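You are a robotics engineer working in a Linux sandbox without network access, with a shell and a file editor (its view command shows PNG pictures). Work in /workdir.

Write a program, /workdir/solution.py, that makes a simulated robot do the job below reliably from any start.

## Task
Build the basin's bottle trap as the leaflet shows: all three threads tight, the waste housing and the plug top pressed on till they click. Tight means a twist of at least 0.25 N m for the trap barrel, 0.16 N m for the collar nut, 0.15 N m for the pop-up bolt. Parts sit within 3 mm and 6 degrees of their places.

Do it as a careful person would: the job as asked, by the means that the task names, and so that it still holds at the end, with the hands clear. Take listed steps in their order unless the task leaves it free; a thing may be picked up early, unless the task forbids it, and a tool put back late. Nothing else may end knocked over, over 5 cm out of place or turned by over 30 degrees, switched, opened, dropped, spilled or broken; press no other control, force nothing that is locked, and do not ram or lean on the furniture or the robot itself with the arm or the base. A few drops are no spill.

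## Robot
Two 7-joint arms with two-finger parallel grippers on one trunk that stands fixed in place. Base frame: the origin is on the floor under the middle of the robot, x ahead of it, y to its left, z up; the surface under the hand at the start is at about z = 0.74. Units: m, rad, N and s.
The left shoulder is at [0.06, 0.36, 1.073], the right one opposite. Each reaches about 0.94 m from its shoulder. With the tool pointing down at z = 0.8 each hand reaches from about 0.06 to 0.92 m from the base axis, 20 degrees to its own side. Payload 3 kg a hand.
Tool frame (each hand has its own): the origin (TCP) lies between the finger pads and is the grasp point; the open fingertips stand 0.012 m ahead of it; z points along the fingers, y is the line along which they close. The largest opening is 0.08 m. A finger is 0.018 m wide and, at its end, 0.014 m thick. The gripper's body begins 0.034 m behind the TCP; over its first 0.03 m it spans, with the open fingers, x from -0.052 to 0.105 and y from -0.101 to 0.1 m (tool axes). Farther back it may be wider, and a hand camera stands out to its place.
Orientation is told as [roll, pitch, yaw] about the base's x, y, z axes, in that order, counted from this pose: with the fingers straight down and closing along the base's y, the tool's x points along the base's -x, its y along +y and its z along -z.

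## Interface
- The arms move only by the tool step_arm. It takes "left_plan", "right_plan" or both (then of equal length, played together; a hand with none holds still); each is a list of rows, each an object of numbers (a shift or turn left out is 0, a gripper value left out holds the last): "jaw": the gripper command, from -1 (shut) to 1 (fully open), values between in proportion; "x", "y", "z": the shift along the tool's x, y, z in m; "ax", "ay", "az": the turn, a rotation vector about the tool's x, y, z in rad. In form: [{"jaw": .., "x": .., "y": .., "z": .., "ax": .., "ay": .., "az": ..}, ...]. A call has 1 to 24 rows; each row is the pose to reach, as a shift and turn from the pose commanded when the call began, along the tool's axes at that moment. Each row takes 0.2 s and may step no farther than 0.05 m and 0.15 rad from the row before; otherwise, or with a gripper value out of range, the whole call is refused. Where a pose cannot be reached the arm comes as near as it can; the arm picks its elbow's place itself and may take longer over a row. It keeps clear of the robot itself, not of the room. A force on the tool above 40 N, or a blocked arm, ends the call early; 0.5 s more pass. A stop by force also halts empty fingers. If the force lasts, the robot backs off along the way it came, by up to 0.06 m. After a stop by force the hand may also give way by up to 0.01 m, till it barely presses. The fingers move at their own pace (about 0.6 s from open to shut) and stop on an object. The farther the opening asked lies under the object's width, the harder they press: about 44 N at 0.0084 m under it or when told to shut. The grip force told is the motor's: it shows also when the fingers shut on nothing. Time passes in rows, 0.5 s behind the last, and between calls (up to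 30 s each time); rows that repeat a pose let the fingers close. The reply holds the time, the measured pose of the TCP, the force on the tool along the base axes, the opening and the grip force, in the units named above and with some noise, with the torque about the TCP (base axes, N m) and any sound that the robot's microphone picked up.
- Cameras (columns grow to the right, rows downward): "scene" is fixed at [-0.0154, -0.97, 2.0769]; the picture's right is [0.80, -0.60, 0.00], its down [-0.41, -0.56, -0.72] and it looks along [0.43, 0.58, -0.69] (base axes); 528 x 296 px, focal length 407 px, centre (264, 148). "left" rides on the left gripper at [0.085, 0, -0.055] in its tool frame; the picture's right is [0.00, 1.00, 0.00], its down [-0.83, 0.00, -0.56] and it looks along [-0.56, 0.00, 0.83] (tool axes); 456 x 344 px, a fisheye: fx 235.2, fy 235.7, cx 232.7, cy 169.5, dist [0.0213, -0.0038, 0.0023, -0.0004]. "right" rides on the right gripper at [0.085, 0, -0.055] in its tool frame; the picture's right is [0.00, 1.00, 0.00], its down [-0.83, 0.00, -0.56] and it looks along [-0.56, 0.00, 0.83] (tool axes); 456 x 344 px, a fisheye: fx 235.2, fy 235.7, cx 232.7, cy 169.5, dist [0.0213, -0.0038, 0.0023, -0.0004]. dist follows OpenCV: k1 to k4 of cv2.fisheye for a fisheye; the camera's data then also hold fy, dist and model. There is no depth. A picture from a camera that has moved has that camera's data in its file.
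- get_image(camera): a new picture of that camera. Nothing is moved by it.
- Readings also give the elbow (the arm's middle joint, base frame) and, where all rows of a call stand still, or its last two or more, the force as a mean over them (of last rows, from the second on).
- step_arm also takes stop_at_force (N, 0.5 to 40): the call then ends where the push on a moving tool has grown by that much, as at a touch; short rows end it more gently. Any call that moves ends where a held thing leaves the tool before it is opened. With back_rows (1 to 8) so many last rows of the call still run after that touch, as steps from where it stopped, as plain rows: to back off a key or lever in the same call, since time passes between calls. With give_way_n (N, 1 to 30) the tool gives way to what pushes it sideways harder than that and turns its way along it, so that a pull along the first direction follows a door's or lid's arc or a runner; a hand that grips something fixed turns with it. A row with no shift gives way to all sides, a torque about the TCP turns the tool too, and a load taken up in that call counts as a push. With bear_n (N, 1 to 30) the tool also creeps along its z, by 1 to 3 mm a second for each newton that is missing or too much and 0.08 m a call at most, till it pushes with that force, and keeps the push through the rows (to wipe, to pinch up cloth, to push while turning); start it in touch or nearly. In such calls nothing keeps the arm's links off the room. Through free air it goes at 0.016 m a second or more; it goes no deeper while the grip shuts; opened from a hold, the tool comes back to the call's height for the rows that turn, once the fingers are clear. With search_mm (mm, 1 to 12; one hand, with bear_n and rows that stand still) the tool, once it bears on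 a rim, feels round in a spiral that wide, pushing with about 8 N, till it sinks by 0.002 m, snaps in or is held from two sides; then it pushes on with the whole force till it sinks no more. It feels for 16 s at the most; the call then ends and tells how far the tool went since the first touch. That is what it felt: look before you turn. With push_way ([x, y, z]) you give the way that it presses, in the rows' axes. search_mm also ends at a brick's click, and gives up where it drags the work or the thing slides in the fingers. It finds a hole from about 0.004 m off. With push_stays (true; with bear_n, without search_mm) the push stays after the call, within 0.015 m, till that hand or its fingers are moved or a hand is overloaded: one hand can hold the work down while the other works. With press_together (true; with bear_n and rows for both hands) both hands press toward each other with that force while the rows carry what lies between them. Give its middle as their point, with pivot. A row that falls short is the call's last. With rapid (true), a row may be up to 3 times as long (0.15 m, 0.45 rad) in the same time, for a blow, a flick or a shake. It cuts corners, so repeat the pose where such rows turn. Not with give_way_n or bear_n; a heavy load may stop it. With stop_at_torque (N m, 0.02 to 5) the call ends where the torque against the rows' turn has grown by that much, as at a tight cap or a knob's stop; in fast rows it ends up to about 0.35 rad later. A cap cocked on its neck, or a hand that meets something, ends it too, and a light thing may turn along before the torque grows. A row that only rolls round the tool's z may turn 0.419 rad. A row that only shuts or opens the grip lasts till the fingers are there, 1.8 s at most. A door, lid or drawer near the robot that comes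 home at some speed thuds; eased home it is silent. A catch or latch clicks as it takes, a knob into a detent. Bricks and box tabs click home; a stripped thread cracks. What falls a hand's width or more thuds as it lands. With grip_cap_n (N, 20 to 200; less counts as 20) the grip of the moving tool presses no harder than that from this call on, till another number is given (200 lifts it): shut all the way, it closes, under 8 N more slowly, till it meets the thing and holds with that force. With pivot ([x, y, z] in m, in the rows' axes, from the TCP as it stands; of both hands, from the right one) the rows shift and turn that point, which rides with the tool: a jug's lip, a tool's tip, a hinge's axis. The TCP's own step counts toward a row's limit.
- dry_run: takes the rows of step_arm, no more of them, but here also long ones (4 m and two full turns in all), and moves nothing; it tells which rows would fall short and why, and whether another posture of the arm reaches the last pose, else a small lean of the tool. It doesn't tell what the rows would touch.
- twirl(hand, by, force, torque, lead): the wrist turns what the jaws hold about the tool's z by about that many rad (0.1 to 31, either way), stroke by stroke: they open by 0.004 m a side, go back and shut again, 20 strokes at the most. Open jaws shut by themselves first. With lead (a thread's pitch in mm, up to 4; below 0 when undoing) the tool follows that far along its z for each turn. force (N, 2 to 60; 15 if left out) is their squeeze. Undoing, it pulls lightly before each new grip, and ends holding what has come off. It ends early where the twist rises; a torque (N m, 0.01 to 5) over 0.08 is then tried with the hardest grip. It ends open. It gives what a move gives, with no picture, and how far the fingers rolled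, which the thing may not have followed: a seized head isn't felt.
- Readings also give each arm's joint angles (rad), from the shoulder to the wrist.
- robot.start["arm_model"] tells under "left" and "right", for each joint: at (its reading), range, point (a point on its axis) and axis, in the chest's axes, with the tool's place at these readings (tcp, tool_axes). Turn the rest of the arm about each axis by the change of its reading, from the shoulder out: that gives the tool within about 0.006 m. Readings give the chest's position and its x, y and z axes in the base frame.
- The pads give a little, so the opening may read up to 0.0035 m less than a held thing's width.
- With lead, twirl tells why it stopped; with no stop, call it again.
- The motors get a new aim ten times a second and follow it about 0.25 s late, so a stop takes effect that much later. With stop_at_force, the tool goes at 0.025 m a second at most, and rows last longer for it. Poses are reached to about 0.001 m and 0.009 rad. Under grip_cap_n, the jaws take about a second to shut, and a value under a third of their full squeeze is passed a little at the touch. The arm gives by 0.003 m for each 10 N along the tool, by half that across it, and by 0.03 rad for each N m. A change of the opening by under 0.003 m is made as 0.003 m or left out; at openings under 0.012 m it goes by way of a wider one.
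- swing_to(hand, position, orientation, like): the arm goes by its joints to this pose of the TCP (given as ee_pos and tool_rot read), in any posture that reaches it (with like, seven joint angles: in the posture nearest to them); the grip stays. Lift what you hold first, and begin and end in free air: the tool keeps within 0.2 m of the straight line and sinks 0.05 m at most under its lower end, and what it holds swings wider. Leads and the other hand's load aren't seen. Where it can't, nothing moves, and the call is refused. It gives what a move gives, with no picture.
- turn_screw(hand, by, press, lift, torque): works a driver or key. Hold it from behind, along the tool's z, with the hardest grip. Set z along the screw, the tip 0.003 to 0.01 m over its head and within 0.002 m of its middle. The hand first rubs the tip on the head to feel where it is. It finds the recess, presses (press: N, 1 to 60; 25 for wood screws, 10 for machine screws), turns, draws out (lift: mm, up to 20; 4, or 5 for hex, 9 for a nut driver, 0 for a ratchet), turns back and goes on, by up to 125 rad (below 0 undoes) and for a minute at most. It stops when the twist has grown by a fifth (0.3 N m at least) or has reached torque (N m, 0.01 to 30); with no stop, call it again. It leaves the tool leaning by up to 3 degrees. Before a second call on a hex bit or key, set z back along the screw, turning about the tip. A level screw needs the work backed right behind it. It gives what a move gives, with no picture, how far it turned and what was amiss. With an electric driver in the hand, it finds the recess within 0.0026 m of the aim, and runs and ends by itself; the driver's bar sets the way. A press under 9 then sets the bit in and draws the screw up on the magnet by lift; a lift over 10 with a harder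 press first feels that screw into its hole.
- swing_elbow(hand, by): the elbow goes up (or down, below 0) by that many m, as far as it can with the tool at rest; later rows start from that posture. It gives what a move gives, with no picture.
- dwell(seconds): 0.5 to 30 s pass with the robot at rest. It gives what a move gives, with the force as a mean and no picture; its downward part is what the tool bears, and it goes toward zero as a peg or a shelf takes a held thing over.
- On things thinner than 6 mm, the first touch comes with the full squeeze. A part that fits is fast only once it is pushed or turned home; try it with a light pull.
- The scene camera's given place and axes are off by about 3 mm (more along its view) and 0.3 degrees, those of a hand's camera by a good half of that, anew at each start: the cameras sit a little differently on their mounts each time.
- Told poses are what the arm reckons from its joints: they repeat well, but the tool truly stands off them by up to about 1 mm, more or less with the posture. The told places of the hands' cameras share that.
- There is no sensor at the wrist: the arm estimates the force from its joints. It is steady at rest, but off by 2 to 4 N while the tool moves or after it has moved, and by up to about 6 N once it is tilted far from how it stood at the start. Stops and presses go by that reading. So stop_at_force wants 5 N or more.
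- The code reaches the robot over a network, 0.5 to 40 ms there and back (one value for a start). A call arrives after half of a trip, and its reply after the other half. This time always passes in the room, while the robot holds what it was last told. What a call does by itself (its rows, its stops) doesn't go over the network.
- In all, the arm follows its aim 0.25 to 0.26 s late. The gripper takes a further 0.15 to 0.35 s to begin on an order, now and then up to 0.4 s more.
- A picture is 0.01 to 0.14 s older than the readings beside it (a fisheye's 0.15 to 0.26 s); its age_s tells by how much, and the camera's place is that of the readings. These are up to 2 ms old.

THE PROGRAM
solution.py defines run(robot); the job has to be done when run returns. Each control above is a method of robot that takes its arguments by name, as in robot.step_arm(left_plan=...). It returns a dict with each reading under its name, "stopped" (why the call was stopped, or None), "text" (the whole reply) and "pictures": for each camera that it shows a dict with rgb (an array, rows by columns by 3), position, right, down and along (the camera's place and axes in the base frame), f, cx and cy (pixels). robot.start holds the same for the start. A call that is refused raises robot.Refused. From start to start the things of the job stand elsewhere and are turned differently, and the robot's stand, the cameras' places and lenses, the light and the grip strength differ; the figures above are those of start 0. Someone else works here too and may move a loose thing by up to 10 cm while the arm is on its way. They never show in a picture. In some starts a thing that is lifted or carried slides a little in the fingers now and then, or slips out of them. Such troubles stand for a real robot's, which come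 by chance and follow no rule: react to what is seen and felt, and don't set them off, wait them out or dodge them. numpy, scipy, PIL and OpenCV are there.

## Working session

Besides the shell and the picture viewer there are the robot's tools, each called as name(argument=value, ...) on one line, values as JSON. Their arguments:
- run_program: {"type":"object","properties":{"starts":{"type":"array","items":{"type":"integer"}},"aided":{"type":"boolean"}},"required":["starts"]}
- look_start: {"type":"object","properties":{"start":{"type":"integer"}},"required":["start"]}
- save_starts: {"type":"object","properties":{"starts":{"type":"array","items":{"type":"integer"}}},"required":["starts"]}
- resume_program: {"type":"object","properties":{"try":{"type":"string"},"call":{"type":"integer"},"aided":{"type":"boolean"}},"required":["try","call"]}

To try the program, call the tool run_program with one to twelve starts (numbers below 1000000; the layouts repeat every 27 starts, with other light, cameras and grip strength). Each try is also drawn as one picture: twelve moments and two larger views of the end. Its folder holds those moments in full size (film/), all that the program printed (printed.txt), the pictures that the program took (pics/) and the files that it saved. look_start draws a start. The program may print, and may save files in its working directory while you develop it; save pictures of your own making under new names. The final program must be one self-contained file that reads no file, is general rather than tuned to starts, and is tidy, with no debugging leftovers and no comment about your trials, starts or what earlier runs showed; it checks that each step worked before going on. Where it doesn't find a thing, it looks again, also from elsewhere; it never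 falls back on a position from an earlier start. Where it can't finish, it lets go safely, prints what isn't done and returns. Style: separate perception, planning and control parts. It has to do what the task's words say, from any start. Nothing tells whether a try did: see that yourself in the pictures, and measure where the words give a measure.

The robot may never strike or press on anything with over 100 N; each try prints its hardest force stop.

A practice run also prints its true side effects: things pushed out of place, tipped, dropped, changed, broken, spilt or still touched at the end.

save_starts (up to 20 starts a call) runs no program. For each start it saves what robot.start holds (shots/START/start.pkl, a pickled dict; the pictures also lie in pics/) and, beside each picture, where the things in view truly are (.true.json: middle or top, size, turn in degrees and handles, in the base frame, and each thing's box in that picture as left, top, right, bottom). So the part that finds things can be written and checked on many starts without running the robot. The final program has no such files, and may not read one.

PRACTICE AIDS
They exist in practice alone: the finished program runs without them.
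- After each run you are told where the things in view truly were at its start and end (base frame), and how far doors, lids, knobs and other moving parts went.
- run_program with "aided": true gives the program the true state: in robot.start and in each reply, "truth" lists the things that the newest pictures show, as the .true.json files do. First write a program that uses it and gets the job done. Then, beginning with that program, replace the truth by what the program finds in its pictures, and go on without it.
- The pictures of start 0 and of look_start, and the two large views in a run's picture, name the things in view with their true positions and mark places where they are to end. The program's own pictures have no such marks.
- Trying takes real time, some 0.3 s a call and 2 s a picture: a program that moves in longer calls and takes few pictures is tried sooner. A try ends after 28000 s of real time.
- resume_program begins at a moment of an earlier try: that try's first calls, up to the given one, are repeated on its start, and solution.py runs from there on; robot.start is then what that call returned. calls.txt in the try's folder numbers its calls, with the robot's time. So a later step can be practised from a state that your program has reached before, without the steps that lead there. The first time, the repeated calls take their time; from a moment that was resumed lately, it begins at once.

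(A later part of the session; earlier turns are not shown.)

```bash
cd /workdir; cat src/20_shapes.py; sed -n 1,175p src/40_planning.py
```

```text
# ======================================================================
# The things of the job
# ======================================================================

OUTLET_HEIGHT = 0.037
SHAPES = {
    "board": Slab(),
    "peg": Shape("wood", Lathe([(0, 0, 0), (12.5, 0, .5), (12.5, 21, .5), (0, 21, 0)])),
    "socket": Shape("wood", Lathe([(4.5, 0, 0), (13, 0, .5), (13, 20, .5), (4.5, 20, 1)])),
    "holder": Shape("wood", Lathe([(29, 0, 0), (45, 0, .5), (45, 19.7, .3), (43, 22, .3), (29, 22, .5)])),
    "holder with base": Shape("wood", Lathe([
        (0, 0, 0), (45, 0, .5), (45, 19.7, .3), (43, 22, .3), (28, 22, .3), (28, 42, .2), (25.1, 42, 0), (25.1, 55, 0),
        (24.3, 56, .5), (22.5, 56, 1), (22.5, 4, .3), (0, 4, 0)])),
    "base": Shape("white", Lathe([
        (0, 0, 0), (28.1, 0, 0), (28, 42, .2), (25.1, 42, 0), (25.1, 55, 0), (24.3, 56, .5),
        (22.5, 56, 1), (22.5, 4, .3), (0, 4, 0)])),
    "sieve": Shape("green", Lathe([
        (0, 0, 0), (20.2, 0, 0), (20.2, 21, 0), (21, 21, 0), (21, 24.5, 1), (18.2, 24.5, 1), (18.2, 3, 0), (4, 3, 0),
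        (4, 57, 0), (3, 58, .3), (0, 58, 0)])),
    "stem": Shape("green", Lathe([(0, 36, 0), (4, 36, 0), (4, 57, 0), (3, 58, .3), (0, 58, 0)])),
    "seal": Shape("blue", Lathe([(25.4, .6, 0), (28.9, 0, 0), (29, 4.8, .3), (25.3, 4.8, .3)])),
    "barrel": Shape("white", Lathe([
        (26.2, 0, 1), (28.5, 0, .5), (29.1, .6, 0), (29, 12.3, 0), (27.4, 12.6, .2), (27.4, 55.2, .2), (24.3, 58, .2),
        (20.2, 58, .3), (20.2, 71.2, 0), (19.3, 72, .5), (17.9, 72, 1), (17.9, 54, .3), (24, 54, 0), (24, 14, 0),
        (26, 14, 0)]), Lathe([
            (13, 23, 0), (15.8, 23, 0), (15.8, 54, .1), (16.9, 54, .2), (16.9, 63, 0), (15.9, 64, .5), (13, 64, 1)],
            Pose(OUTLET_HEIGHT * Z, axes_from(X, Y)))),
    "tube": Shape("neutral", Lathe([(13, 0, 1), (15, 0, .3), (16, 1, 0), (16, 97, 0), (15, 98, .3), (13, 98, 1)])),
    "washer": Shape("red", Lathe([(16.6, .1, 0), (19.6, .1, 0), (19.6, 6.8, .3), (16.6, 6.8, .3)])),
    "nut": Shape("white", Lathe([
        (21, 0, 1), (25, 0, .5), (24.9, 20.1, 0), (24.1, 21, .5), (16.3, 21, 1), (16.3, 20.5, 0), (21, 18, 0)])),
    "housing": Shape("white", Lathe([
        (16.5, 0, 1), (20, 0, .5), (20, 14, 0), (25, 14, 0), (28.1, 18.2, 0), (28.1, 37.3, .5), (27.6, 37.8, 0),
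        (22.6, 37.8, .3), (22.6, 42, .5), (20.6, 42, 1), (20.6, 18, 0), (16.5, 18, 0)])),
    "gasket": Shape("black", Lathe([(23.6, .7, 0), (28.9, .3, 0), (28.9, 6, .2), (23.4, 6, .2)])),
    "flange": Shape("neutral", Lathe([
        (5.5, 0, 0), (19, 0, .3), (19, 15.8, 0), (29.5, 15.8, 0), (29.5, 16.2, .3), (27, 19, .5), (17.9, 19, 1),
        (16.5, 2.8, .2), (5.1, 2.8, 1)])),
    "bolt": Shape("brass", Lathe([
        (0, 0, 0), (2.7, 0, .3), (3.8, 1.5, 0), (3.8, 12, 0), (10, 12, .3), (10.8, 13, .3), (10.8, 47.5, .3),
        (10, 48.5, .3), (3.7, 48.5, 0), (3.7, 59, 0), (2.9, 60, .3), (0, 60, 0)])),
    "plug": Shape("neutral", Lathe([
        (5.2, 0, 1), (14.8, 0, .5), (14.8, 11.5, 0), (28.3, 11.5, .5), (29, 12.3, 0), (29, 16.6, 0), (29, 17, .3),
        (22, 18.8, 0), (12, 20.4, 0), (0, 21, 0), (0, 11, 0), (4, 11, 0)])),
}

# Places on the board, from the holder in its middle.
FIXTURES = {"holder": (0, 0, 0), "peg": (0.06, 0.32, 0), "socket": (-0.07, -0.315, 0)}
RAILS = ((-0.068, 0.135), (-0.068, -0.225))
DISC = (0.06, -0.14)
RAILS_HALF, RAILS_Z = np.array([0.036, 0.02]), BOARD_Z + 0.009

# How a thing may rest, the likeliest first: the tilt of its axis in degrees.
RESTS = {
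    "base": (0, 90), "seal": (0,), "sieve": (0, 90), "washer": (0,), "gasket": (0,), "bolt": (90,),
    "barrel": (90, 105, 0), "housing": (0, 90, 180), "nut": (0, 180, 90), "flange": (0, 180, 56), "tube": (0, 90),
    "plug": (0, 180, 24),
}

# The leaflet's steps. Heights are those of the part's foot over the board: where it ends, where it comes
# to rest when it is only put on, and where it may first meet a rim. It is aimed at the axis of its taker,
# and has gone in if the hand stops no more than the slack too high.
Step = namedtuple("Step", "seat rest entry taker slack")
STEPS = {
    "base": Step(0.0, 0.0, 0.022, "holder", 0.005),
    "sieve": Step(0.004, 0.004, 0.056, "base", 0.001),
    "seal": Step(0.042, 0.042, 0.056, "base", np.inf),
    "barrel": Step(0.047, 0.053, 0.056, "base", 0.0018),
    "tube": Step(0.062, 0.062, 0.119, "barrel", 0.003),
    "washer": Step(0.119, 0.119, 0.160, "tube", np.inf),
    "nut": Step(0.109, 0.115, 0.160, "tube", 0.0025),
    "housing": Step(0.144, 0.145, 0.160, "tube", 0.003),
    "gasket": Step(0.182, 0.182, 0.186, "housing", np.inf),
    "flange": Step(0.174, 0.174, 0.186, "housing", 0.0),
    "bolt": Step(0.163, 0.170, 0.177, "flange", 0.0026),
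    "plug": Step(0.212, 0.213, 0.223, "bolt", 0.003),
}
# With these parts the fingertips have to stay over a rim, at this height; let go, the part slides down the rest.
FINGER_STOPS = {"sieve": 0.0615, "seal": 0.056, "washer": 0.160, "gasket": 0.186, "flange": 0.1935}

# Threads: the pitch, the twist asked for, the squeeze under which the fingers slip at about twice that,
# and the part that the other hand holds against it.
Thread = namedtuple("Thread", "pitch twist squeeze counter")
THREADS = {
    "barrel": Thread(0.002, 0.25, 29, "base"),
    "nut": Thread(0.002, 0.16, 24, "barrel"),
    "bolt": Thread(0.00125, 0.15, 42, "housing"),
}
RINGS = ("seal", "washer", "gasket")
CLICKS = ("housing", "plug")

# Where the fingers take a part: its width there and the height of their lowest corner over its foot.
HOLDS = {
    "base": (0.056, 0.028), "sieve": (0.008, 0.048), "seal": (0.0036, 0.002), "barrel": (0.040, 0.0605),
    "tube": (0.032, 0.074), "washer": (0.0048, 0.0038), "nut": (0.050, 0.0105), "housing": (0.056, 0.018),
    "gasket": (0.0059, 0.0022), "flange": (0.059, 0.0095), "bolt": (0.022, 0.0325), "plug": (0.058, 0.0045),
}
HOLDS_UPSIDE_DOWN = {
    "nut": (0.05, 0.004), "housing": (0.056, 0.005), "flange": (0.038, 0.005), "plug": (0.0296, 0.0115),
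}
# The opening with which the fingertips press a part home.
PRESS_OPENINGS = {"seal": 0.0525, "washer": 0.0345, "gasket": 0.048, "housing": 0.032, "plug": 0.0}


def squared(name, pose):
    """The same pose with a round part's x axis turned to point up, so that the fingers can close level."""
    if SHAPES[name].round and 0.03 < pose.tilt < np.pi - 0.03:
        return Pose(pose.t, axes_from(pose.axis, Z))
    return pose


def end_for_end(name, pose):
    return pose.turned(np.pi * pose.R[:, 0], pose(SHAPES[name].middle))


def is_upside_down(name, pose):
    return name in HOLDS_UPSIDE_DOWN and pose.tilt > 2.4


class World:
    """Where the board and the parts are, as last seen, and which parts are built in."""

    def __init__(self):
        self.board, self.things, self.built = None, {}, []

    def changed(self, **things):
        """A copy in which these things lie elsewhere or, with None, are left out."""
        world = copy.copy(self)
        world.things = {name: pose for name, pose in {**self.things, **things}.items() if pose is not None}
        return world

    def set_board(self, board):
        self.board = board
        self.things.update({name: Pose(board(np.array(place, float))) for name, place in FIXTURES.items()})

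    def floor(self, points, margin=0.0):
        """The height of what lies under the points: the table, the board or the rails on it."""
        if self.board is None:
            return np.full(points.shape[:-1], BOARD_Z)
        p = self.board.local(points)
        height = np.full(points.shape[:-1], TABLE_Z)
        for (x, y), half, top in [((0, 0), BOARD_HALF, BOARD_Z), *((at, RAILS_HALF, RAILS_Z) for at in RAILS)]:
            height[(np.abs(p[..., 0] - x) < half[0] + margin) & (np.abs(p[..., 1] - y) < half[1] + margin)] = top
        return height

    def credit(self, points):
        """How much a find counts at each point: not at all off the table's front or within the leaflet's easel,
        and less just before the leaflet, whose drawings look like the parts."""
        if self.board is None:
            return np.ones(points.shape[:-1])
        x, y, _ = np.moveaxis(self.board.local(points), -1, 0)
        before_leaflet = (x > 0.138) & (y > -0.37) & (y < 0.16)
        return np.where(before_leaflet, 0.72 * (x < 0.19), x > -BOARD_HALF[0] - 0.06)

    def lay(self, name, pose):
        """Notes a loose part's pose, raised out of its floor if it was seen a little too low."""
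        skin = pose(SHAPES[name].skin)
        lift = np.clip((self.floor(skin, -0.003) - skin[:, 2]).max(), 0, 0.005)
        self.things[name] = squared(name, pose.shifted(lift * Z))

    def others(self, *names):
        return [(name, pose) for name, pose in self.things.items() if name not in names]

    def middle(self, name):
        return self.things[name](SHAPES[name].middle)

    def top(self, name):
        return self.things[name](SHAPES[name].skin)[:, 2].max()

    def stands_plainly(self, name):
        """Whether a part stands upright and well within the board."""
        pose = self.things[name]
        return pose.tilt < 0.1 and (BOARD_HALF - np.abs(self.board.local(pose.t)[:2])).min() > 0.01

    def trap_top(self):
        return max(self.top(name) for name in ("holder", *self.built))

    def loose(self):
        return [name for name in STEPS if name in self.things and name not in self.built]

    def with_trap(self, change):
        """A copy in which the change of pose is made to all the parts that are built in."""
        return self.changed(**{name: change(self.things[name]) for name in self.built})

    def change_trap(self, change):
        self.things.update(self.with_trap(change).things)

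    def before(self, name):
        """A copy in which all the steps before this part's are done."""
        world = self.changed()
        world.built = list(STEPS)[:list(STEPS).index(name)]
        for earlier in world.built:
            if earlier not in self.built:
                world.things[earlier] = world.place_for(earlier, STEPS[earlier].seat)
        return world

    def place_for(self, name, height):
        """The upright pose at this height over the board on the axis of the part that takes this one."""
        taker = STEPS[name].taker
        return Pose(self.things[taker](SHAPES[taker].height * Z)).at_height(BOARD_Z + height)

    def is_at_trap(self, pose):
        return np.linalg.norm((pose.t - self.board.t)[:2]) < 0.03

    def aside(self, name):
        """How far a part's middle is from the trap's axis."""
        return np.linalg.norm((self.middle(name) - self.board.t)[:2])

    def proud(self, name):
        """How far a part stands over its seat."""
        return self.things[name].t[2] - BOARD_Z - STEPS[name].seat

    def is_put_on(self, name):
        """Whether a part sits on the trap, straight and as deep as it goes without being pressed or turned."""
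        step, pose = STEPS[name], self.things[name]
        off = np.linalg.norm((pose.t - self.place_for(name, 0).t)[:2])
        if name in RINGS:
            straight = off < 0.005 and pose.tilt * SHAPES[name].radius < 0.0095
            highest = max(step.entry - 0.002, step.rest + 0.004)
        else:
            straight, highest = off < 0.003 and pose.tilt < 0.12, step.rest + 0.0035
        return straight and step.seat - 0.004 < pose.t[2] - BOARD_Z < highest


# ======================================================================
# Planning
# ======================================================================

DOWN = np.diag([-1.0, 1.0, -1.0])
HOVER, SIDE_HOVER, OVER_TRAP, OVERSHOOT = 0.05, 0.075, 0.022, 0.004
# The wrist lies so far behind the TCP, and can be at most so far from the shoulder.
WRIST, ARM_LENGTH = 0.207, 0.815
CAMERA = Pose([0.085, 0, -0.055], axes_from([-0.56, 0, 0.83], Y))
BODY_BOXES = [(-0.019, 0.019, -0.101, 0.101, -0.06, -0.034), (-0.03, 0.03, -0.101, 0.101, -0.1, -0.06),
              (-0.052, -0.028, -0.016, 0.016, -0.075, -0.04), (0.03, 0.08, -0.01, 0.01, -0.095, -0.068),
              (0.078, 0.105, -0.013, 0.013, -0.08, -0.048)]
FINGER_BOXES = [(-0.009, 0.009, 0.0, 0.014, -0.007, 0.012), (-0.009, 0.009, 0.001, 0.02, -0.02, -0.007),
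                (-0.009, 0.009, 0.003, 0.028, -0.034, -0.02)]

# How a hand holds a part: the tool's pose in the part's frame, the width held and the opening on the way in.
Grasp = namedtuple("Grasp", "tool width opening cost")
Carry = namedtuple("Carry", "cost hand grasp targets")
# A clockwise sweep of a hand round an upright part; first is the tool's pose at its start, from the part's foot.
Sweep = namedtuple("Sweep", "cost hand first angle")
# How one hand holds the trap, lifted so far, while the other twists a part on it.
Counter = namedtuple("Counter", "cost hand grasp lift sweep")


def box_skin(boxes, spacing):
    points = []
    for box in boxes:
        ticks = [np.linspace(a, b, int(np.ceil((b - a) / spacing)) + 1) for a, b in np.reshape(box, (3, 2))]
        grid = np.stack(np.meshgrid(*ticks, indexing="ij"), axis=-1)
        outer = np.ones(grid.shape[:3], bool)
        outer[1:-1, 1:-1, 1:-1] = False
        points.append(grid[outer])
    return np.concatenate(points)


BODY_SKIN, FINGER_SKIN = box_skin(BODY_BOXES, 0.011), box_skin(FINGER_BOXES, 0.005)


def hand_probes(opening, load=None):
    """Balls that cover a hand, its wrist and its load: their centres in the tool frame and their radii."""
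    finger = FINGER_SKIN + opening / 2 * Y
    wrist = np.outer(np.arange(-0.125, -0.25, -0.025), Z)
    groups = [(finger, 0.001), (finger * (1, -1, 1), 0.001), (BODY_SKIN, 0.004), (wrist, 0.05)]
    groups += [] if load is None else [(load, 0.0)]
    return np.concatenate([g for g, _ in groups]), np.concatenate([np.full(len(g), radius) for g, radius in groups])


def hand_distance(points, tool, opening):
    """The distance of points from a hand."""
    p = tool.local(points)
    p[..., 1] = np.abs(p[..., 1])
    fingers = np.array(FINGER_BOXES) + opening / 2 * np.array([0, 0, 1, 1, 0, 0])
    nearest = np.hypot(np.maximum(np.hypot(p[..., 0], p[..., 1]) - 0.05, 0), np.maximum(p[..., 2] + 0.1, 0))
    for box in np.r_[BODY_BOXES, fingers]:
        nearest = np.minimum(nearest, np.linalg.norm(p - np.clip(p, box[::2], box[1::2]), axis=-1))
    return nearest


def pointing(spin, pitch=0.0):
    """Tool axes with the fingers down and the camera toward the spin's heading, then pitched toward the camera."""
    return turn((spin + np.pi) * Z) @ DOWN @ turn(pitch * Y)


def lean_and_spin(R):
    """Tool axes as the lean of the fingers from straight down, a rotation vector, and the spin before it."""
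    lean = unit(np.cross(-Z, R[:, 2])) * between(-Z, R[:, 2])
    return lean, azimuth(turn(-lean) @ R[:, 0])


def blend(a, b, share, laps=0):
    """A tool pose on the way from a to b; the spin takes the short way and so many whole laps more."""
    (lean_a, spin_a), (lean_b, spin_b) = lean_and_spin(a.R), lean_and_spin(b.R)
    spin = spin_a + share * (wrap(spin_b - spin_a) + 2 * np.pi * laps)
    return Pose(a.t + share * (b.t - a.t), turn(lean_a + share * (lean_b - lean_a)) @ pointing(spin))


def leg_between(a, b, laps=0):
    """Tool poses close together from just after a up to b; none if the two are the same."""
    angle = sum(blend(a, b, s, laps).gap(blend(a, b, s + 0.125, laps))[1] for s in np.arange(0, 1, 0.125))
    count = int(np.ceil(max(a.gap(b)[0] / 0.015, angle / 0.12) - 0.02))
    return [blend(a, b, (i + 1) / count, laps) for i in range(count)]


def within_reach(tool, shoulder):
    """The tool's pose, with its wrist leaning toward the shoulder as far as the arm needs."""
    arm = tool.backed(WRIST).t - shoulder
    return tool.turned(max(np.linalg.norm(arm) + 0.025 - ARM_LENGTH, 0) / WRIST * unit(np.cross(arm, Z)), tool.t)


def detours(start, goal, shoulder):
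    """Yields the corners of ways between two tool poses, the more direct ones first.

    A way may draw a leaning hand back, rise, and bend toward the shoulder.
    """
    yield [start, goal]
    higher = max(start.t[2], goal.t[2])
    leaning = [pose.axis[2] > -0.75 for pose in (start, goal)]
    levels = np.arange(higher, max(higher, 1.02) + 0.09, 0.02)
    for pull, back, level in product((0.0, 0.07, 0.16), (0.0, 0.05, 0.1) if any(leaning) else (0.0,), levels):
        halves = []
        for end, leans in zip((start, goal), leaning):
            drawn = end.backed(back * leans)
            raised = drawn.at_height(max(level, drawn.t[2]))
            pulled = raised.shifted(pull * unit((shoulder - raised.t) * (1, 1, 0)))
            halves.append([end, drawn, within_reach(raised, shoulder), within_reach(pulled, shoulder)])
        yield halves[0] + halves[1][::-1]


class Kinematics:
    """An arm's joints, from the model that the robot tells."""

    def __init__(self, model, chest):
        self.home = np.array(model["at"])
        self.low, self.high = np.array(model["range"]).T
        self.points, self.axes = chest(np.array(model["point"])), unit(np.array(model["axis"]) @ chest.R.T)
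        self.tool = chest @ Pose(model["tcp"], Rotation.from_matrix(np.array(model["tool_axes"]).T).as_matrix())
        self.shoulder = self.points[0]

    def chain(self, joints):
        """For rows of joint angles: the tool's place and axes, and each joint's place and axis."""
        R, t = np.tile(np.eye(3), (len(joints), 1, 1)), np.zeros((len(joints), 3))
        places, axes = [], []
        for point, axis, angle in zip(self.points, self.axes, (joints - self.home).T):
            places.append(R @ point + t), axes.append(R @ axis)
            R = R @ Rotation.from_rotvec(np.outer(angle, axis)).as_matrix()
            t = places[-1] - R @ point
        return R @ self.tool.t + t, R @ self.tool.R, np.stack(places, axis=1), np.stack(axes, axis=1)

    def solve(self, tools):
        """For tool poses: the strain on the arm (infinite if out of reach), its joints' places and its angles."""
        goal_t, goal_R = np.array([p.t for p in tools]), np.array([p.R for p in tools])
        joints = np.tile(self.home, (len(tools), 1))
        spins = np.array([lean_and_spin(R)[1] for R in goal_R]) - lean_and_spin(self.tool.R)[1]
        joints[:, 6] += wrap(spins) * np.sign(self.axes[6, 2])
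        low, high = np.r_[self.low[:3], 0.55, self.low[4:6], -99], np.r_[self.high[:6], 99]
        for _ in range(36):
            t, R, places, axes = self.chain(joints)
            error = np.c_[goal_t - t, 0.3 * Rotation.from_matrix(goal_R @ R.transpose(0, 2, 1)).as_rotvec()]
            J = np.concatenate([np.cross(axes, t[:, None] - places), 0.3 * axes], axis=2)
            step = (J @ np.linalg.solve(J.transpose(0, 2, 1) @ J + 2e-4 * np.eye(6), error[..., None]))[..., 0]
            joints = np.clip(joints + step / np.maximum(np.abs(step).max(axis=1, keepdims=True) / 0.25, 1), low, high)
        middle = (self.low[6] + self.high[6]) / 2
        joints[:, 6] = middle + wrap(joints[:, 6] - middle)
        room = np.minimum(joints - self.low, self.high - joints)
        room[:, 3] = np.minimum(room[:, 3], joints[:, 3] - 0.6)
        strain = (np.maximum(1 - room / 0.5, 0) ** 2).sum(axis=1) * 4 + 0.3 * joints[:, 2] ** 2
        strain[(np.linalg.norm(error, axis=1) > 0.001) | (room.min(axis=1) < 0.1)] = np.inf
        return strain, places, joints


def grasp_at(centre, spin, pitch, width, gap, short=0.0, cost=0.0):
    """A grasp with the pads' middle at the centre, or so much short of it."""
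    tool = Pose(centre, pointing(spin, pitch)).backed(PAD_CENTRE + short)
    return Grasp(tool, width, min(width + 2 * gap, 0.08), cost)


def top_grasp(name, spin, pitch, gap=0.006, short=0.0):
    """A grasp at the height at which a part can be held as it is put into the trap."""
    width, lowest = HOLDS[name]
    centre = (lowest + PAD_HALF * (abs(np.cos(pitch)) + abs(np.sin(pitch))) - short * np.cos(pitch)) * Z
    cost = 1.2 * abs(pitch) + 150 * short + (0.006 - gap) * 200 + (pitch < -0.6)
    return grasp_at(centre, spin, pitch, width, gap, short, cost)


def upright_grasps(name, pitches, shorts=(0.0,)):
    """Grasps from all round a part, with the hand pitched by each of these degrees. Rings are taken by their wall."""
    if name not in RINGS:
        return [top_grasp(name, *choice) for choice in product(SPINS, np.radians(pitches), (0.006, 0.0032), shorts)]
    grasps, offset = [], SHAPES[name].radius - HOLDS[name][0] / 2
    for spin, pitch, side in product(SPINS, np.radians(pitches), (-1, 1)):
        grasp = top_grasp(name, spin, pitch, 0.0052)
        deeper = min(PAD_HALF * abs(np.sin(pitch)), HOLDS[name][1] - 0.0015)
        shift = side * offset * grasp.tool.R[:, 1] - deeper * Z
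```

```bash
cd /workdir; sed -n 1,420p src/60_job.py
```

```text
# ======================================================================
# The job
# ======================================================================

# Where each hand stands to look over the table, and the region in which the board is sought.
LOOKOUTS = {"right": ((0.704, -0.06), (0.754, -0.22), (0.704, -0.38)),
            "left": ((0.704, 0.42), (0.754, 0.26), (0.704, 0.10))}
LOOKOUT_Z, LOOKOUT_PITCH = 0.941, 0.316
BOARD_REGION = (np.array([0.6, -0.25]), np.array([0.93, 0.25]))
LIKELY = 0.46


class Scout:
    """Takes the hand cameras to where they see the things, and keeps the world up to date."""

    def __init__(self, hands):
        self.hands, self.rig, self.planner, self.world = hands, hands.rig, hands.planner, hands.world
        self.inspected, self.misses = set(), []

    def look_over_table(self, shift=0 * Z):
        views = []
        for hand, places in LOOKOUTS.items():
            for x, y in places:
                tool = Pose([x, y, LOOKOUT_Z], pointing(np.pi, LOOKOUT_PITCH)).shifted(shift)
                for rise in (0.0, 0.05, 0.1):
                    if np.isfinite(self.planner.costs(self.world, hand, [[tool.shifted(rise * Z)]], 0.08)[0]):
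                        self.hands.travel(hand, tool.shifted(rise * Z), 0.08)
                        views.append(self.rig.look(hand))
                        break
        return views

    def look_from_all_sides(self):
        """Views of the board's middle with each hand turned four ways."""
        views = []
        for hand, side in zip(HANDS, (1, -1)):
            for yaw in (1.5, 0.2, -1.1, -2.4):
                place = self.world.board(np.array([0, 0.17 * side, 0.137]))
                self.hands.travel(hand, Pose([min(place[0] - 0.03, 0.72), *place[1:]], pointing(np.pi + side * yaw)))
                views.append(self.rig.look(hand))
        return views

    def table_bounds(self):
        return self.world.board.t[:2] - BOARD_HALF - 0.1, self.world.board.t[:2] + BOARD_HALF + 0.1

    def survey(self):
        """Finds the board, corrects the cameras' mounts and finds all the parts."""
        world = self.world
        for shift in (0 * Z, 0.04 * Z - 0.06 * X):
            views = self.look_over_table(shift)
            board = find_board(views, *BOARD_REGION)
            if board:
                break
        else:
            raise Setback("the board with the holder is not to be seen")
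        world.set_board(board)
        score, base = settle("base", Pose(board.t), best_views(views, board.t, 4), world.others())
        if score > DOUBTFUL:
            world.things["base"] = upright(base).at_height(BOARD_Z)
        for name, place in zip(("seal", "gasket"), RAILS):
            self.seek(name, views, board.t[:2] + place - 0.03, board.t[:2] + place + 0.03)
        calibrate(views + self.look_from_all_sides(), world)
        for name in set(RINGS) & set(world.things):
            world.lay(name, world.things[name])
        for name in RESTS:
            if name not in world.things:
                self.seek(name, views, *self.table_bounds())
        self.inspected = set(filter(world.stands_plainly, world.loose()))

    def seek(self, name, views, low, high, least=DOUBTFUL):
        """Searches the views for a part, but not where it was twice missed from close by. Returns whether it is found."""
        def refuted(pose):
            return sum(each == name and pose.gap(missed)[0] < 0.02 for each, missed in self.misses) > 1

        score, pose = search(name, views, self.world, low, high, refuted=refuted)
        if score > least:
            self.world.lay(name, pose)
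            self.inspected.discard(name)
        return score > least

    def look_at(self, point, distance, count=2, views=(), worth=lambda tool: 0.0, **angles):
        """Views of a point from so many different sides, the given views among them. A hand with a load holds still."""
        busy = [hand for hand in HANDS if self.hands.loads[hand]]
        beside = (self.rig.pose(busy[0]), self.rig.width(busy[0])) if busy else None
        options = self.planner.viewpoints(self.world, point, distance, beside, **angles)
        options, views = [option for option in options if option[1] not in busy], list(views)

        def effort(option):
            cost, hand, tool = option
            sight = unit(point - (tool @ CAMERA).t)
            sameness = sum(max(0.8 - between(sight, unit(point - view.camera.t)), 0) for view in views)
            way, angle = self.rig.pose(hand).gap(tool)
            return cost + way + 0.15 * angle + 0.6 * (not self.hands.at_work[hand]) + 6 * sameness - worth(tool)

        for _ in range(count + 3):
            if not options or len(views) >= count:
                break
            _, hand, tool = best = min(options, key=effort)
            options = [option for option in options if option[1] != hand or option[2].gap(tool)[1] > 0.3]
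            try:
                self.hands.travel(hand, tool, 0.08, alone=not busy)
                views.append(self.rig.look(hand))
            except Setback as setback:
                print(f"No view from there: {setback}")
        return views

    def look_at_load(self, view):
        """A hand's view of its load, and one by the other hand if that has a way there."""
        (name, grasp, _), helper = self.hands.loads[view.hand], other(view.hand)
        self.world.things[name] = view.tool @ grasp.tool.inverse()
        try:
            views = self.look_at(self.world.middle(name), 0.19, 2, [view], pitches=(-18, -34, -50, 90))
            if self.hands.at_work[helper]:
                self.hands.park(helper)
            return views
        finally:
            del self.world.things[name]

    def check_load(self, view):
        """Takes over how a hand holds its load. Returns how well the view bears that out."""
        load = self.hands.loads[view.hand]
        score, held = fit_held(load.name, load.grasp.tool.inverse(), [view])
        if score > 0.25:
            self.hands.hold_as(view.hand, held)
        return score

    def check_slide(self, view):
        """Like check_load; but where the load seems to have slid, the other hand's camera has to bear that out."""
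        name, grasp, _ = self.hands.loads[view.hand]
        held, near = grasp.tool.inverse(), self.check_load(view)
        score, slid = fit_slid(name, held, [view])
        if score > 1.2 * near and (np.array(held.gap(slid)) > (0.002, 0.06)).any():
            views = self.look_at_load(view)
            score, slid = fit_slid(name, held, views)
            if score > max((1.2 if len(views) > 1 else 1.8) * fit_held(name, held, views)[0], 0.25):
                self.hands.hold_as(view.hand, slid)

    def find(self, name, last_place):
        """Finds a part that is not where it was thought to be: first round that place, then all over the table."""
        if last_place is not None:
            views = self.look_at(np.r_[last_place[:2], BOARD_Z + 0.03], 0.25, pitches=(0, 18, 34))
            if self.seek(name, views, last_place[:2] - 0.13, last_place[:2] + 0.13, LIKELY):
                return
        for shift in (0 * Z, 0.04 * Z - 0.06 * X):
            if self.seek(name, self.look_over_table(shift), *self.table_bounds()):
                return
        raise Setback(f"the {name} is not to be seen")

    def inspect(self, name):
        """Looks closely at a part that does not plainly stand on the board, or that was lost."""
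        world, pose, middle = self.world, self.world.things[name], self.world.middle(name)
        if name in self.inspected:
            return
        views = self.look_at(middle, 0.16)
        score, pose = refit(name, pose, views, world) if views else (0.0, pose)
        if score < SURE and views:
            found = search(name, views, world, middle[:2] - 0.025, middle[:2] + 0.025)
            score, pose = max((score, pose), found, key=lambda choice: choice[0])
        if score < DOUBTFUL:
            self.misses.append((name, world.things[name]))
            raise Setback(f"the {name} is not where it was")
        world.lay(name, either_way_up(name, score, pose, views, world) if name in HOLDS_UPSIDE_DOWN else pose)
        if name == "bolt":
            self.find_bolt_thread()
        self.inspected.add(name)

    def find_bolt_thread(self):
        """Tells the bolt's two ends apart by the ripple of its thread."""
        world, ripples = self.world, np.zeros((0, 2))
        for distance in (0.075, 0.085, 0.1):
            pose, middle = world.things["bolt"], world.middle("bolt")
            views = self.look_at(middle, distance, 1, pitches=(0, -10, 10), bearings=(0.0, 0.2, 0.4),
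                                 worth=lambda tool: -8 * abs(unit((tool @ CAMERA).t - middle) @ pose.axis))
            for view in views:
                score, near = settle("bolt", pose, [view], world.others("bolt"), known=True)
                if score < 0.25:
                    raise Setback("the bolt is not where it was")
                ends = (near, end_for_end("bolt", squared("bolt", near)))
                ripples = np.r_[ripples, [[thread_ripple(end, view) for end in ends]]]
            foot, head = np.nan_to_num(ripples, nan=0.0).max(axis=0, initial=0.0)
            if max(foot, head) > 2.5 * min(foot, head) > 0:
                break
        if head > foot:
            world.things["bolt"] = squared("bolt", end_for_end("bolt", world.things["bolt"]))

    def confirm(self, name, views):
        """Checks that a loose part still rests as it was seen, and takes over its finer pose."""
        before, middle = self.world.things[name], self.world.middle(name)
        if self.world.is_at_trap(before):
            score, pose = settle(name, before, views, self.world.others(name), AT_HEIGHT, known=True)
        else:
            score, pose = refit(name, before, views, self.world)
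        if score < DOUBTFUL:
            raise Setback(f"the {name} is not where it was")
        self.world.things[name] = pose
        if np.linalg.norm(self.world.middle(name) - middle) > 0.008 or before.gap(pose)[1] > 0.25:
            raise Setback(f"the {name} rests otherwise than was thought")

    def aim_at(self, name, views, screens=()):
        """Takes over the place of a part on the trap, whose height is known. Returns whether the views show it."""
        world = self.world
        score, pose = settle(name, world.things[name], views, [*world.others(name), *screens], AT_HEIGHT, known=True)
        if score > DOUBTFUL:
            world.things[name] = pose
        return score > DOUBTFUL

    def track(self, name, views):
        """Takes over the pose of a part on the trap, at whatever height. Returns whether the views show it."""
        score, pose = fit_on_trap(name, views, self.world) if views else (0.0, None)
        seen = score > SEEN_ON_TRAP.get(name, DOUBTFUL)
        if seen:
            heights = BOARD_Z + np.array([STEPS[name].seat, STEPS[name].rest])
            errors = np.abs(heights - pose.t[2])
            self.world.things[name] = pose.at_height(heights[errors.argmin()]) if errors.min() < 0.0015 else pose
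        return seen

    def track_outlet(self, views):
        """Takes over where the barrel's outlet points."""
        score, pose = fit_on_trap("barrel", views, self.world)
        if score > DOUBTFUL:
            self.world.things["barrel"] = Pose(self.world.things["barrel"].t, upright(pose).R)

    def relocate(self, name, place):
        """Finds a part that was last at this place; if that is at the trap or not known, it may sit there."""
        world = self.world
        if place is None or world.is_at_trap(Pose(place)):
            world.things[name] = world.place_for(name, STEPS[name].rest)
            if self.track(name, self.look_at_trap(name, 3)):
                return
        world.things.pop(name, None)
        self.find(name, place)

    def look_at_trap(self, name, count=2, views=()):
        top = self.world.place_for(name, STEPS[name].rest + SHAPES[name].height).t
        return self.look_at(top, 0.16 if name == "barrel" else 0.13, count, views)

    def sees_on_trap(self, name, views=()):
        """Whether a part sits on the trap, as seen from two sides and in doubt from four."""
        for count in (2, 4):
            views = self.look_at_trap(name, count, views)
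            if self.track(name, views) and self.world.is_put_on(name):
                return True
        return False


class Job:
    """The leaflet's steps, each with its checks and its ways out of trouble."""

    def __init__(self, robot):
        self.rig, self.planner, self.world = Rig(robot), Planner(robot.start), World()
        self.hands = Hands(self.rig, self.planner, self.world)
        self.scout = Scout(self.hands)
        self.handled, self.fastened, self.done = None, set(), []

    def build(self):
        self.attempt(self.scout.survey, "finding the parts")
        for name in STEPS:
            if name == "sieve":
                self.clear_ahead()
            self.attempt(partial(self.build_up_to, name), f"fitting the {name}")

    def build_up_to(self, last):
        """Does the steps up to this part's that are not done, or that have come undone."""
        while last not in self.done:
            name = list(STEPS)[len(self.done)]
            self.install(name)
            self.done.append(name)

    def attempt(self, action, what, tries=8):
        """Does something till it works, setting things right after each setback."""
        self.planner.shunned.clear()
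        for k in range(tries):
            try:
                if k:
                    self.recover()
                return action()
            except Setback as setback:
                print(f"While {what}: {setback}")
        raise Setback(f"gave up {what}")

    def free_hands(self):
        """Sets down what the hands carry and draws them back from what they touch."""
        rig, hands = self.rig, self.hands
        for hand in sorted(HANDS, key=lambda hand: (hands.loads[hand] is not None, -rig.pose(hand).axis[2])):
            load = hands.loads[hand]
            if load and rig.holds(hand, load.grasp.width):
                self.raise_load(hand)
                self.set_down(hand)
            elif hands.at_work[hand]:
                width = load.grasp.opening if load else rig.width(hand)
                gripping = rig.readings[f"{hand}_finger_force"] > 8 and width > 0.002
                near = min(self.planner.hand_room(self.world, [rig.pose(hand)], width)[:2]) < 0.01
                if load or gripping or near:
                    hands.let_go(hand, min(width + 0.009 * gripping, 0.08), 0.04)

    def recover(self):
        """Frees the hands and finds the part that was being handled; after trouble at the trap, checks the trap."""
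        world, name = self.world, self.handled
        places = [self.rig.pose(hand).t for hand, load in self.hands.loads.items() if load]
        place = world.middle(name) if name in world.things else places[0] if places else None
        self.free_hands()
        if name in self.fastened:
            self.check_fastened(name)
        elif name:
            world.built = [built for built in world.built if built != name]
            if self.handled:
                self.scout.relocate(name, place)
            if place is not None and world.is_at_trap(Pose(place)) and not world.is_at_trap(world.things[name]):
                self.check_last_step()
        self.handled = None

    def check_last_step(self):
        """Takes the last step back if its part no longer sits right."""
        name = self.done[-1] if self.done else None
        if name in self.fastened:
            self.check_fastened(name)
        elif name and not self.scout.sees_on_trap(name):
            self.world.built.remove(self.done.pop())
            self.handled = name
            self.scout.relocate(name, self.world.board.t)

    def check_fastened(self, name, views=()):
        """Checks a part that is fast on the trap; if it stands off its place, the whole trap may lean."""
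        if not self.scout.sees_on_trap(name, views):
            self.straighten(name)
            self.check_on_trap(name)
        self.handled = None

    def clear_ahead(self):
        """Moves away the parts that the growing trap would put out of the hands' reach."""
        world = self.world
        for name in world.loose():
            if list(STEPS).index(name) > list(STEPS).index("barrel") and world.aside(name) < 0.14:
                in_outlet_sweep = world.top(name) > BOARD_Z + 0.06 and world.aside(name) < 0.1
                if in_outlet_sweep or self.planner.will_be_blocked(world, name):
                    try:
                        self.attempt(partial(self.move_aside, name), f"moving the {name} aside", 4)
                    except Setback as setback:
                        print(f"Left for later: {setback}")
                        self.recover()

    def install(self, name):
        world = self.world
        if name not in world.built:
            if name not in world.things:
                self.scout.relocate(name, None)
            for stray in world.loose():
                if stray != name and world.is_at_trap(world.things[stray]):
                    self.move_aside(stray)
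            if not (world.is_put_on(name) or world.is_at_trap(world.things[name]) and self.scout.sees_on_trap(name)):
                self.bring(name)
            world.built.append(name)
        if name in THREADS:
            self.run_down(name)
            self.tighten(name)
        elif name in CLICKS:
            self.click_home(name)
        elif name in RINGS:
            self.seat_ring(name)

    # Carrying

    def with_room(self, plan, point, spare=()):
        """The plan for the world as it is; if there is none, a loose part near the point is first moved aside."""
        world, result = self.world, plan(self.world)
        neighbours = [name for name in world.loose() if name not in spare]
        for name in sorted(neighbours, key=lambda name: np.linalg.norm(world.middle(name) - point))[:3]:
            if result is None and plan(world.changed(**{name: None})) is not None:
                self.move_aside(name, spare)
                result = plan(world)
        if result is None:
            raise Setback("no hand has room there")
        return result

    def bring(self, name):
        """Takes a part to the trap, by way of a free spot if no grasp serves both where it is and there."""
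        for _ in range(3):
            self.handled = name
            self.scout.inspect(name)
            if is_upside_down(name, self.world.things[name]):
                self.turn_over(name)
            carry = self.planner.to_trap(self.world, name)
            if carry and carry.cost < 7:
                self.fetch(name, carry)
                return self.put_on(carry.hand, name, carry.targets)
            self.move_aside(name)
        raise Setback(f"no hand can take the {name} to the trap")

    def pick_up(self, name, spare=()):
        """Takes a part with a grasp that serves to put it on a free spot. Returns the plan for that."""
        self.handled = name
        self.scout.inspect(name)
        carry = self.with_room(partial(self.planner.to_free_spot, name=name), self.world.middle(name), (name, *spare))
        self.fetch(name, carry)
        return carry

    def move_aside(self, name, spare=()):
        carry = self.pick_up(name, spare)
        self.set_down(carry.hand, carry.targets)

    def turn_over(self, name):
        """Passes a part that rests upside down from hand to hand and puts it down upright."""
        giver = self.pick_up(name).hand
        handover = self.planner.handover(self.world, giver, name, self.hands.loads[giver].grasp)
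        if handover is None:
            raise Setback(f"the hands cannot pass the {name} between them")
        self.hands.pass_over(giver, *handover)
        self.set_down(other(giver))
        self.handled = name

    def fetch(self, name, carry):
        """Hovers over a part, checks where it is, takes it and checks that the hand has it."""
        rig, hands, (_, hand, grasp, _), views = self.rig, self.hands, carry, []
        self.handled, tool = name, self.world.things[name] @ grasp.tool
        hovers = [tool.backed(HOVER + 0.05), tool.backed(HOVER).shifted(0.05 * Z)]
        costs = self.planner.costs(self.world, hand, [[hover] for hover in hovers], grasp.opening)
        with hands.trying(hand, tool):
            for hover in ([hovers[costs.argmin()]] if np.isfinite(costs.min()) else []) + [tool.backed(HOVER)]:
                hands.travel(hand, hover, grasp.opening, [name])
```

```bash
cd /workdir; sed -n 420,700p src/60_job.py
```

```text
                hands.travel(hand, hover, grasp.opening, [name])
                views.append(rig.look(hand))
                self.scout.confirm(name, views)
        hands.take(hand, name, grasp)
        rested = hands.loads[hand].rested
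        if self.scout.check_load(rig.look(hand)) < 0.22 and self.world.is_at_trap(rested):
            rig.feel(hand, rested @ grasp.tool)
            hands.let_go(hand, release_opening(grasp))
            raise Setback(f"the hand has taken something other than the {name}")

    def best_target(self, hand, targets):
        name, grasp, _ = self.hands.loads[hand]
        costs = self.planner.put_costs(self.world, hand, name, grasp, targets, 0.003) if targets else np.array([np.inf])
        if not np.isfinite(costs.min()):
            raise Setback(f"the {name} cannot be put there as it is held")
        return targets[np.argmin(costs + [0.15 * self.rig.pose(hand).gap(t @ grasp.tool)[1] for t in targets])]

    def raise_load(self, hand):
        """Lifts a load clear of the trap if it is there."""
        name, grasp, _ = self.hands.loads[hand]
        tool = self.rig.pose(hand)
        part = tool @ grasp.tool.inverse()
        if self.world.is_at_trap(part):
            self.rig.move(hand, tool.shifted(max(self.world.trap_top() + OVER_TRAP - part.t[2], 0) * Z), 0.01)

    def set_down(self, hand, targets=None):
        """Puts a hand's load on a free spot of the board."""
        rig, hands, world = self.rig, self.hands, self.world
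        name, grasp, rested = hands.loads[hand]
        target = self.best_target(hand, targets or self.planner.spots_for(world, hand, name, grasp, rested))
        hands.travel(hand, (target @ grasp.tool).shifted(0.03 * Z))
        rig.feel(hand, (target @ grasp.tool).shifted(-0.006 * Z), 0.003)
        world.things[name] = squared(name, rig.pose(hand) @ grasp.tool.inverse())
        hands.let_go(hand, release_opening(grasp))
        score, pose = refit(name, world.things[name], [rig.look(hand)], world)
        if score < DOUBTFUL:
            raise Setback(f"the {name} did not stay where it was put")
        world.lay(name, pose)
        self.handled = None

    def put_on(self, hand, name, targets):
        """Holds a part over the trap, looks at both from two sides, lowers it and lets go."""
        rig, hands, world, step = self.rig, self.hands, self.world, STEPS[name]
        target = self.best_target(hand, targets)
        over = target.at_height(world.trap_top() + OVER_TRAP)
        grasp = hands.loads[hand].grasp
        sides = [pose @ grasp.tool for pose in spun(over, (0.8, -0.8, 0.45, -0.45))]
        costs = self.planner.costs(world, hand, [[side] for side in sides], grasp.width)
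        costs += [0.2 * rig.pose(hand).gap(side)[1] + (k > 1) for k, side in enumerate(sides)]
        views = []
        for hover in ([sides[costs.argmin()]] if costs.min() < 3 else []) + [over @ grasp.tool]:
            hands.travel(hand, hover, near=world.built)
            views.append(rig.look(hand))
        self.scout.check_slide(views[-1])
        grasp = hands.loads[hand].grasp
        self.scout.aim_at(step.taker, views, [(name, view.tool @ grasp.tool.inverse()) for view in views])
        height = stop_height(name, grasp.tool.inverse())
        target = Pose(world.place_for(name, height).t, target.R)
        longer = self.gauge_bolt(hand, target) if name == "bolt" else 0.0
        tool = (target @ grasp.tool).shifted(longer * Z)
        if not (name == "washer" and hands.hook_over(hand, tool, target)):
            hands.lower(hand, tool, max(step.entry - height, 0.002), step.slack)
        world.things[name] = target
        hands.let_go(hand, release_opening(grasp))
        self.check_on_trap(name, [rig.look(hand)])

    def gauge_bolt(self, hand, target):
        """Sets the held bolt's tip on the flange's rim. Returns how much lower than was thought it hangs."""
        rig, grasp = self.rig, self.hands.loads[hand].grasp
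        over, rim = rig.pose(hand), BOARD_Z + STEPS["flange"].seat + SHAPES["flange"].height
        tool = target.at_height(rim) @ grasp.tool
        longer = self.hands.sink(hand, tool.shifted(0.0225 * tool.R[:, 1] * (1, 1, 0)), 0.008, 0.007)
        rig.move(hand, rig.pose(hand).at_height(over.t[2]), 0.01)
        rig.move(hand, tool.at_height(over.t[2]), 0.01)
        return longer if abs(longer) < 0.006 else 0.0

    def check_on_trap(self, name, views=()):
        if not self.scout.sees_on_trap(name, views):
            raise Setback(f"the {name} does not sit right on the trap")
        self.handled = None

    # Pressing

    def hover_to_press(self, name, pose, tried, guide):
        """Brings the fingertips over a part in this pose, across the ways tried, and aims them by the guiding part."""
        options = self.planner.press_poses(self.world.changed(**{name: pose}), name, tried)
        if not options:
            raise Setback(f"no hand can press on the {name}")
        _, hand, tool = min(options, key=lambda o: o[0] + self.rig.pose(o[1]).gap(o[2]) @ np.array([2.0, 0.2]))
        self.handled, before = name, self.world.things[guide].t
        self.hands.travel(hand, tool.shifted(HOVER * Z), PRESS_OPENINGS[name], self.world.built)
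        self.scout.aim_at(guide, [self.rig.look(hand)])
        return hand, tool.shifted(self.world.things[guide].t - before)

    def press_on(self, name, force, tried):
        """Presses on a part with the fingertips, across the ways that were tried."""
        hand, tool = self.hover_to_press(name, self.world.things[name], tried, name)
        tried.append(tool)
        if self.hands.press(hand, tool, force, name in CLICKS):
            self.fastened.add(name)
        self.check_on_trap(name, [self.rig.look(hand)])

    def unhook(self, name):
        """Draws the high side of a ring that hangs askew outward, off the rim."""
        step, crosswise = STEPS[name], Pose(R=pointing(azimuth(self.world.things[name].axis)))
        hand, tool = self.hover_to_press(name, self.world.place_for(name, step.entry - 0.004), [crosswise] * 2, step.taker)
        self.hands.spread(hand, tool, PRESS_OPENINGS[name])
        self.check_on_trap(name, [self.rig.look(hand)])

    def seat_ring(self, name):
        world, tried = self.world, []
        for tries_left in (4, 3, 2, 1, 0):
            if world.proud(name) < 0.0018 and world.things[name].tilt < 0.07:
                return
            if not tries_left:
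                raise Setback(f"the {name} does not go down to its seat")
            if name == "washer" and world.top(name) > world.top("tube") + 0.002:
                self.unhook(name)
            else:
                self.press_on(name, 8 + 4 * len(tried), tried)

    def click_home(self, name):
        tried = []
        while name not in self.fastened:
            if len(tried) == 2:
                raise Setback(f"the {name} does not click")
            self.press_on(name, 34 + 3 * len(tried), tried)

    # Screwing

    def hover_for(self, name, sweep, alone=True):
        """Brings a hand over a part on the trap, ready to turn it. Returns as much of the sweep as it reaches."""
        self.handled, hands = name, self.hands
        hover = hands.stroke_start(name, sweep).shifted(HOVER * Z)
        hands.travel(sweep.hand, hover, HOLDS[name][0] + 0.012, self.world.built, alone)
        self.scout.aim_at(name, [self.rig.look(sweep.hand)])
        tool, axis = hands.stroke_start(name, sweep), self.world.things[name].t
        with hands.trying(sweep.hand, tool):
            for angle in np.arange(sweep.angle, 0.3, -0.4):
                if self.rig.reaches(sweep.hand, [tool.turned(-a * Z, axis) for a in np.linspace(0, angle + 0.15, 16)]):
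                    return sweep._replace(angle=angle)
            raise Setback(f"the {sweep.hand} hand cannot turn the {name}")

    def reach_round(self, name):
        """Brings the hand that suits best down round a part on the trap. Returns its sweep."""
        sweeps = [sweep for sweep in (self.planner.sweep(self.world, hand, name) for hand in HANDS) if sweep]
        if not sweeps:
            raise Setback(f"no hand can turn the {name}")
        sweep = self.hover_for(name, min(sweeps, key=lambda s: s.cost + 0.5 * (not self.hands.at_work[s.hand])))
        self.hands.come_round(name, sweep)
        return sweep

    def turn_part(self, name, angle):
        """Turns a threaded part clockwise, then looks how high it stands and where the outlet points."""
        rig, world, sweep = self.rig, self.world, self.reach_round(name)
        self.hands.wind(name, sweep, angle)
        self.hands.rise_from(name, sweep.hand)
        views = self.scout.look_at(world.things["barrel"].t + 0.09 * Z, 0.18, 3, [rig.look(sweep.hand)], pitches=(0, 18))
        if name != "barrel":
            self.scout.track_outlet(views)
        self.check_on_trap(name, views)
        if world.proud(name) < STEPS[name].rest - STEPS[name].seat - 0.003:
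            self.fastened.add(name)

    def run_down(self, name):
        """Turns a part down its thread till it stands on its seat."""
        for _ in range(3):
            if self.world.proud(name) < 0.0017:
                return
            self.turn_part(name, 2 * np.pi * (self.world.proud(name) / THREADS[name].pitch + 0.3))
        raise Setback(f"the {name} does not go down its thread")

    def tighten(self, name):
        """Turns the outlet to where it suits, holds the trap with one hand and twists the part with the other."""
        world, planner, thread = self.world, self.planner, THREADS[name]
        for _ in range(3):
            angle = self.with_room(lambda world: planner.outlet_turn(world, name), world.board.t)
            if angle == 0:
                break
            self.turn_part(name, angle)
        counter = self.with_room(lambda world: planner.counter(world, name), world.board.t)
        side = upright(world.things[thread.counter]) @ counter.grasp.tool
        self.hands.travel(counter.hand, side.backed(SIDE_HOVER).shifted(counter.lift * Z), counter.grasp.opening,
                          world.built)
        sweep = self.hover_for(name, counter.sweep, alone=False)
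        self.hands.come_round(name, sweep)
        try:
            self.lift_trap(name, sweep.hand, counter.lift)
            self.hold_trap(name, counter)
            twist = self.hands.twist(name, sweep)
        finally:
            self.release_trap(name, sweep.hand, counter)
        if twist < TWIST_MARGIN * thread.twist:
            raise Setback(f"the {name} took a twist of only {twist:.2f} N m")
        print(f"The {name} is tight with a twist of {twist:.2f} N m")
        self.fastened.add(name)
        self.check_fastened(name, [self.rig.look(sweep.hand)])

    def straighten(self, name):
        """Sets the trap upright by its topmost part if it has stuck leaning in the holder."""
        rig, world, foot = self.rig, self.world, self.world.board.t
        world.change_trap(lambda pose: upright(pose).shifted((foot - pose.t) * (1, 1, 0)))
        lean = fit_lean(self.scout.look_at_trap(name, 3), world)
        if np.linalg.norm(lean) < 0.03:
            return
        standing = dict(world.things)
        world.change_trap(lambda pose: pose.turned(lean, foot))
        try:
            hand = self.reach_round(name).hand
            rig.grip(hand, HOLDS[name][0])
            rig.feel(hand, rig.pose(hand).shifted(standing[name].t - world.things[name].t), 0.003, 2 * TOUCH)
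            rig.push(hand, 0.006)
            rig.push(hand, -0.006)
            self.hands.rise_from(name, hand)
        finally:
            world.things.update(standing)

    def lift_trap(self, name, hand, lift):
        """Lifts the trap out of the holder by this part, where the other hand has to hold the base."""
        if lift:
            self.rig.grip(hand, HOLDS[name][0])
            self.world.change_trap(lambda pose: pose.shifted(lift * Z))
            self.rig.move(hand, self.rig.pose(hand).shifted(lift * Z), 0.012)

    def hold_trap(self, name, counter):
        """Grips the trap from the side."""
        world, held = self.world, THREADS[name].counter
        self.scout.aim_at(held, [self.rig.look(counter.hand)])
        tool = upright(world.things[held]) @ counter.grasp.tool
        self.hands.close_in(counter.hand, tool, counter.grasp)

    def release_trap(self, name, hand, counter):
        """Takes the side hand away, sets the trap back into the holder if it was lifted, and lets go of it."""
        rig, hands, world = self.rig, self.hands, self.world
        if rig.pose(counter.hand).axis[2] > -0.5:
            hands.let_go(counter.hand, counter.grasp.opening, SIDE_HOVER)
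        lift = world.things["base"].t[2] - BOARD_Z
        if lift > 0.02:
            world.change_trap(lambda pose: pose.shifted(-lift * Z))
            if rig.holds(hand, HOLDS[name][0]):
                rig.grip(hand, HOLDS[name][0])
                hands.lower(hand, rig.pose(hand).shifted(-lift * Z), STEPS["base"].entry, STEPS["base"].slack)
        hands.rise_from(name, hand)

    def finish(self):
        """Frees the hands, takes them off the board and tells what is left undone."""
        for _ in range(3):
            try:
                self.free_hands()
                self.hands.park_both()
                break
            except Setback as setback:
                print(f"While clearing the hands: {setback}")
        left = [name for name in STEPS if name not in self.done]
        print(f"Not done: {', '.join(left)}" if left else "The trap is built")


def run(robot):
    job = Job(robot)
    try:
        job.build()
    except Exception as trouble:
        print(f"Stopping: {trouble}")
    job.finish()
```

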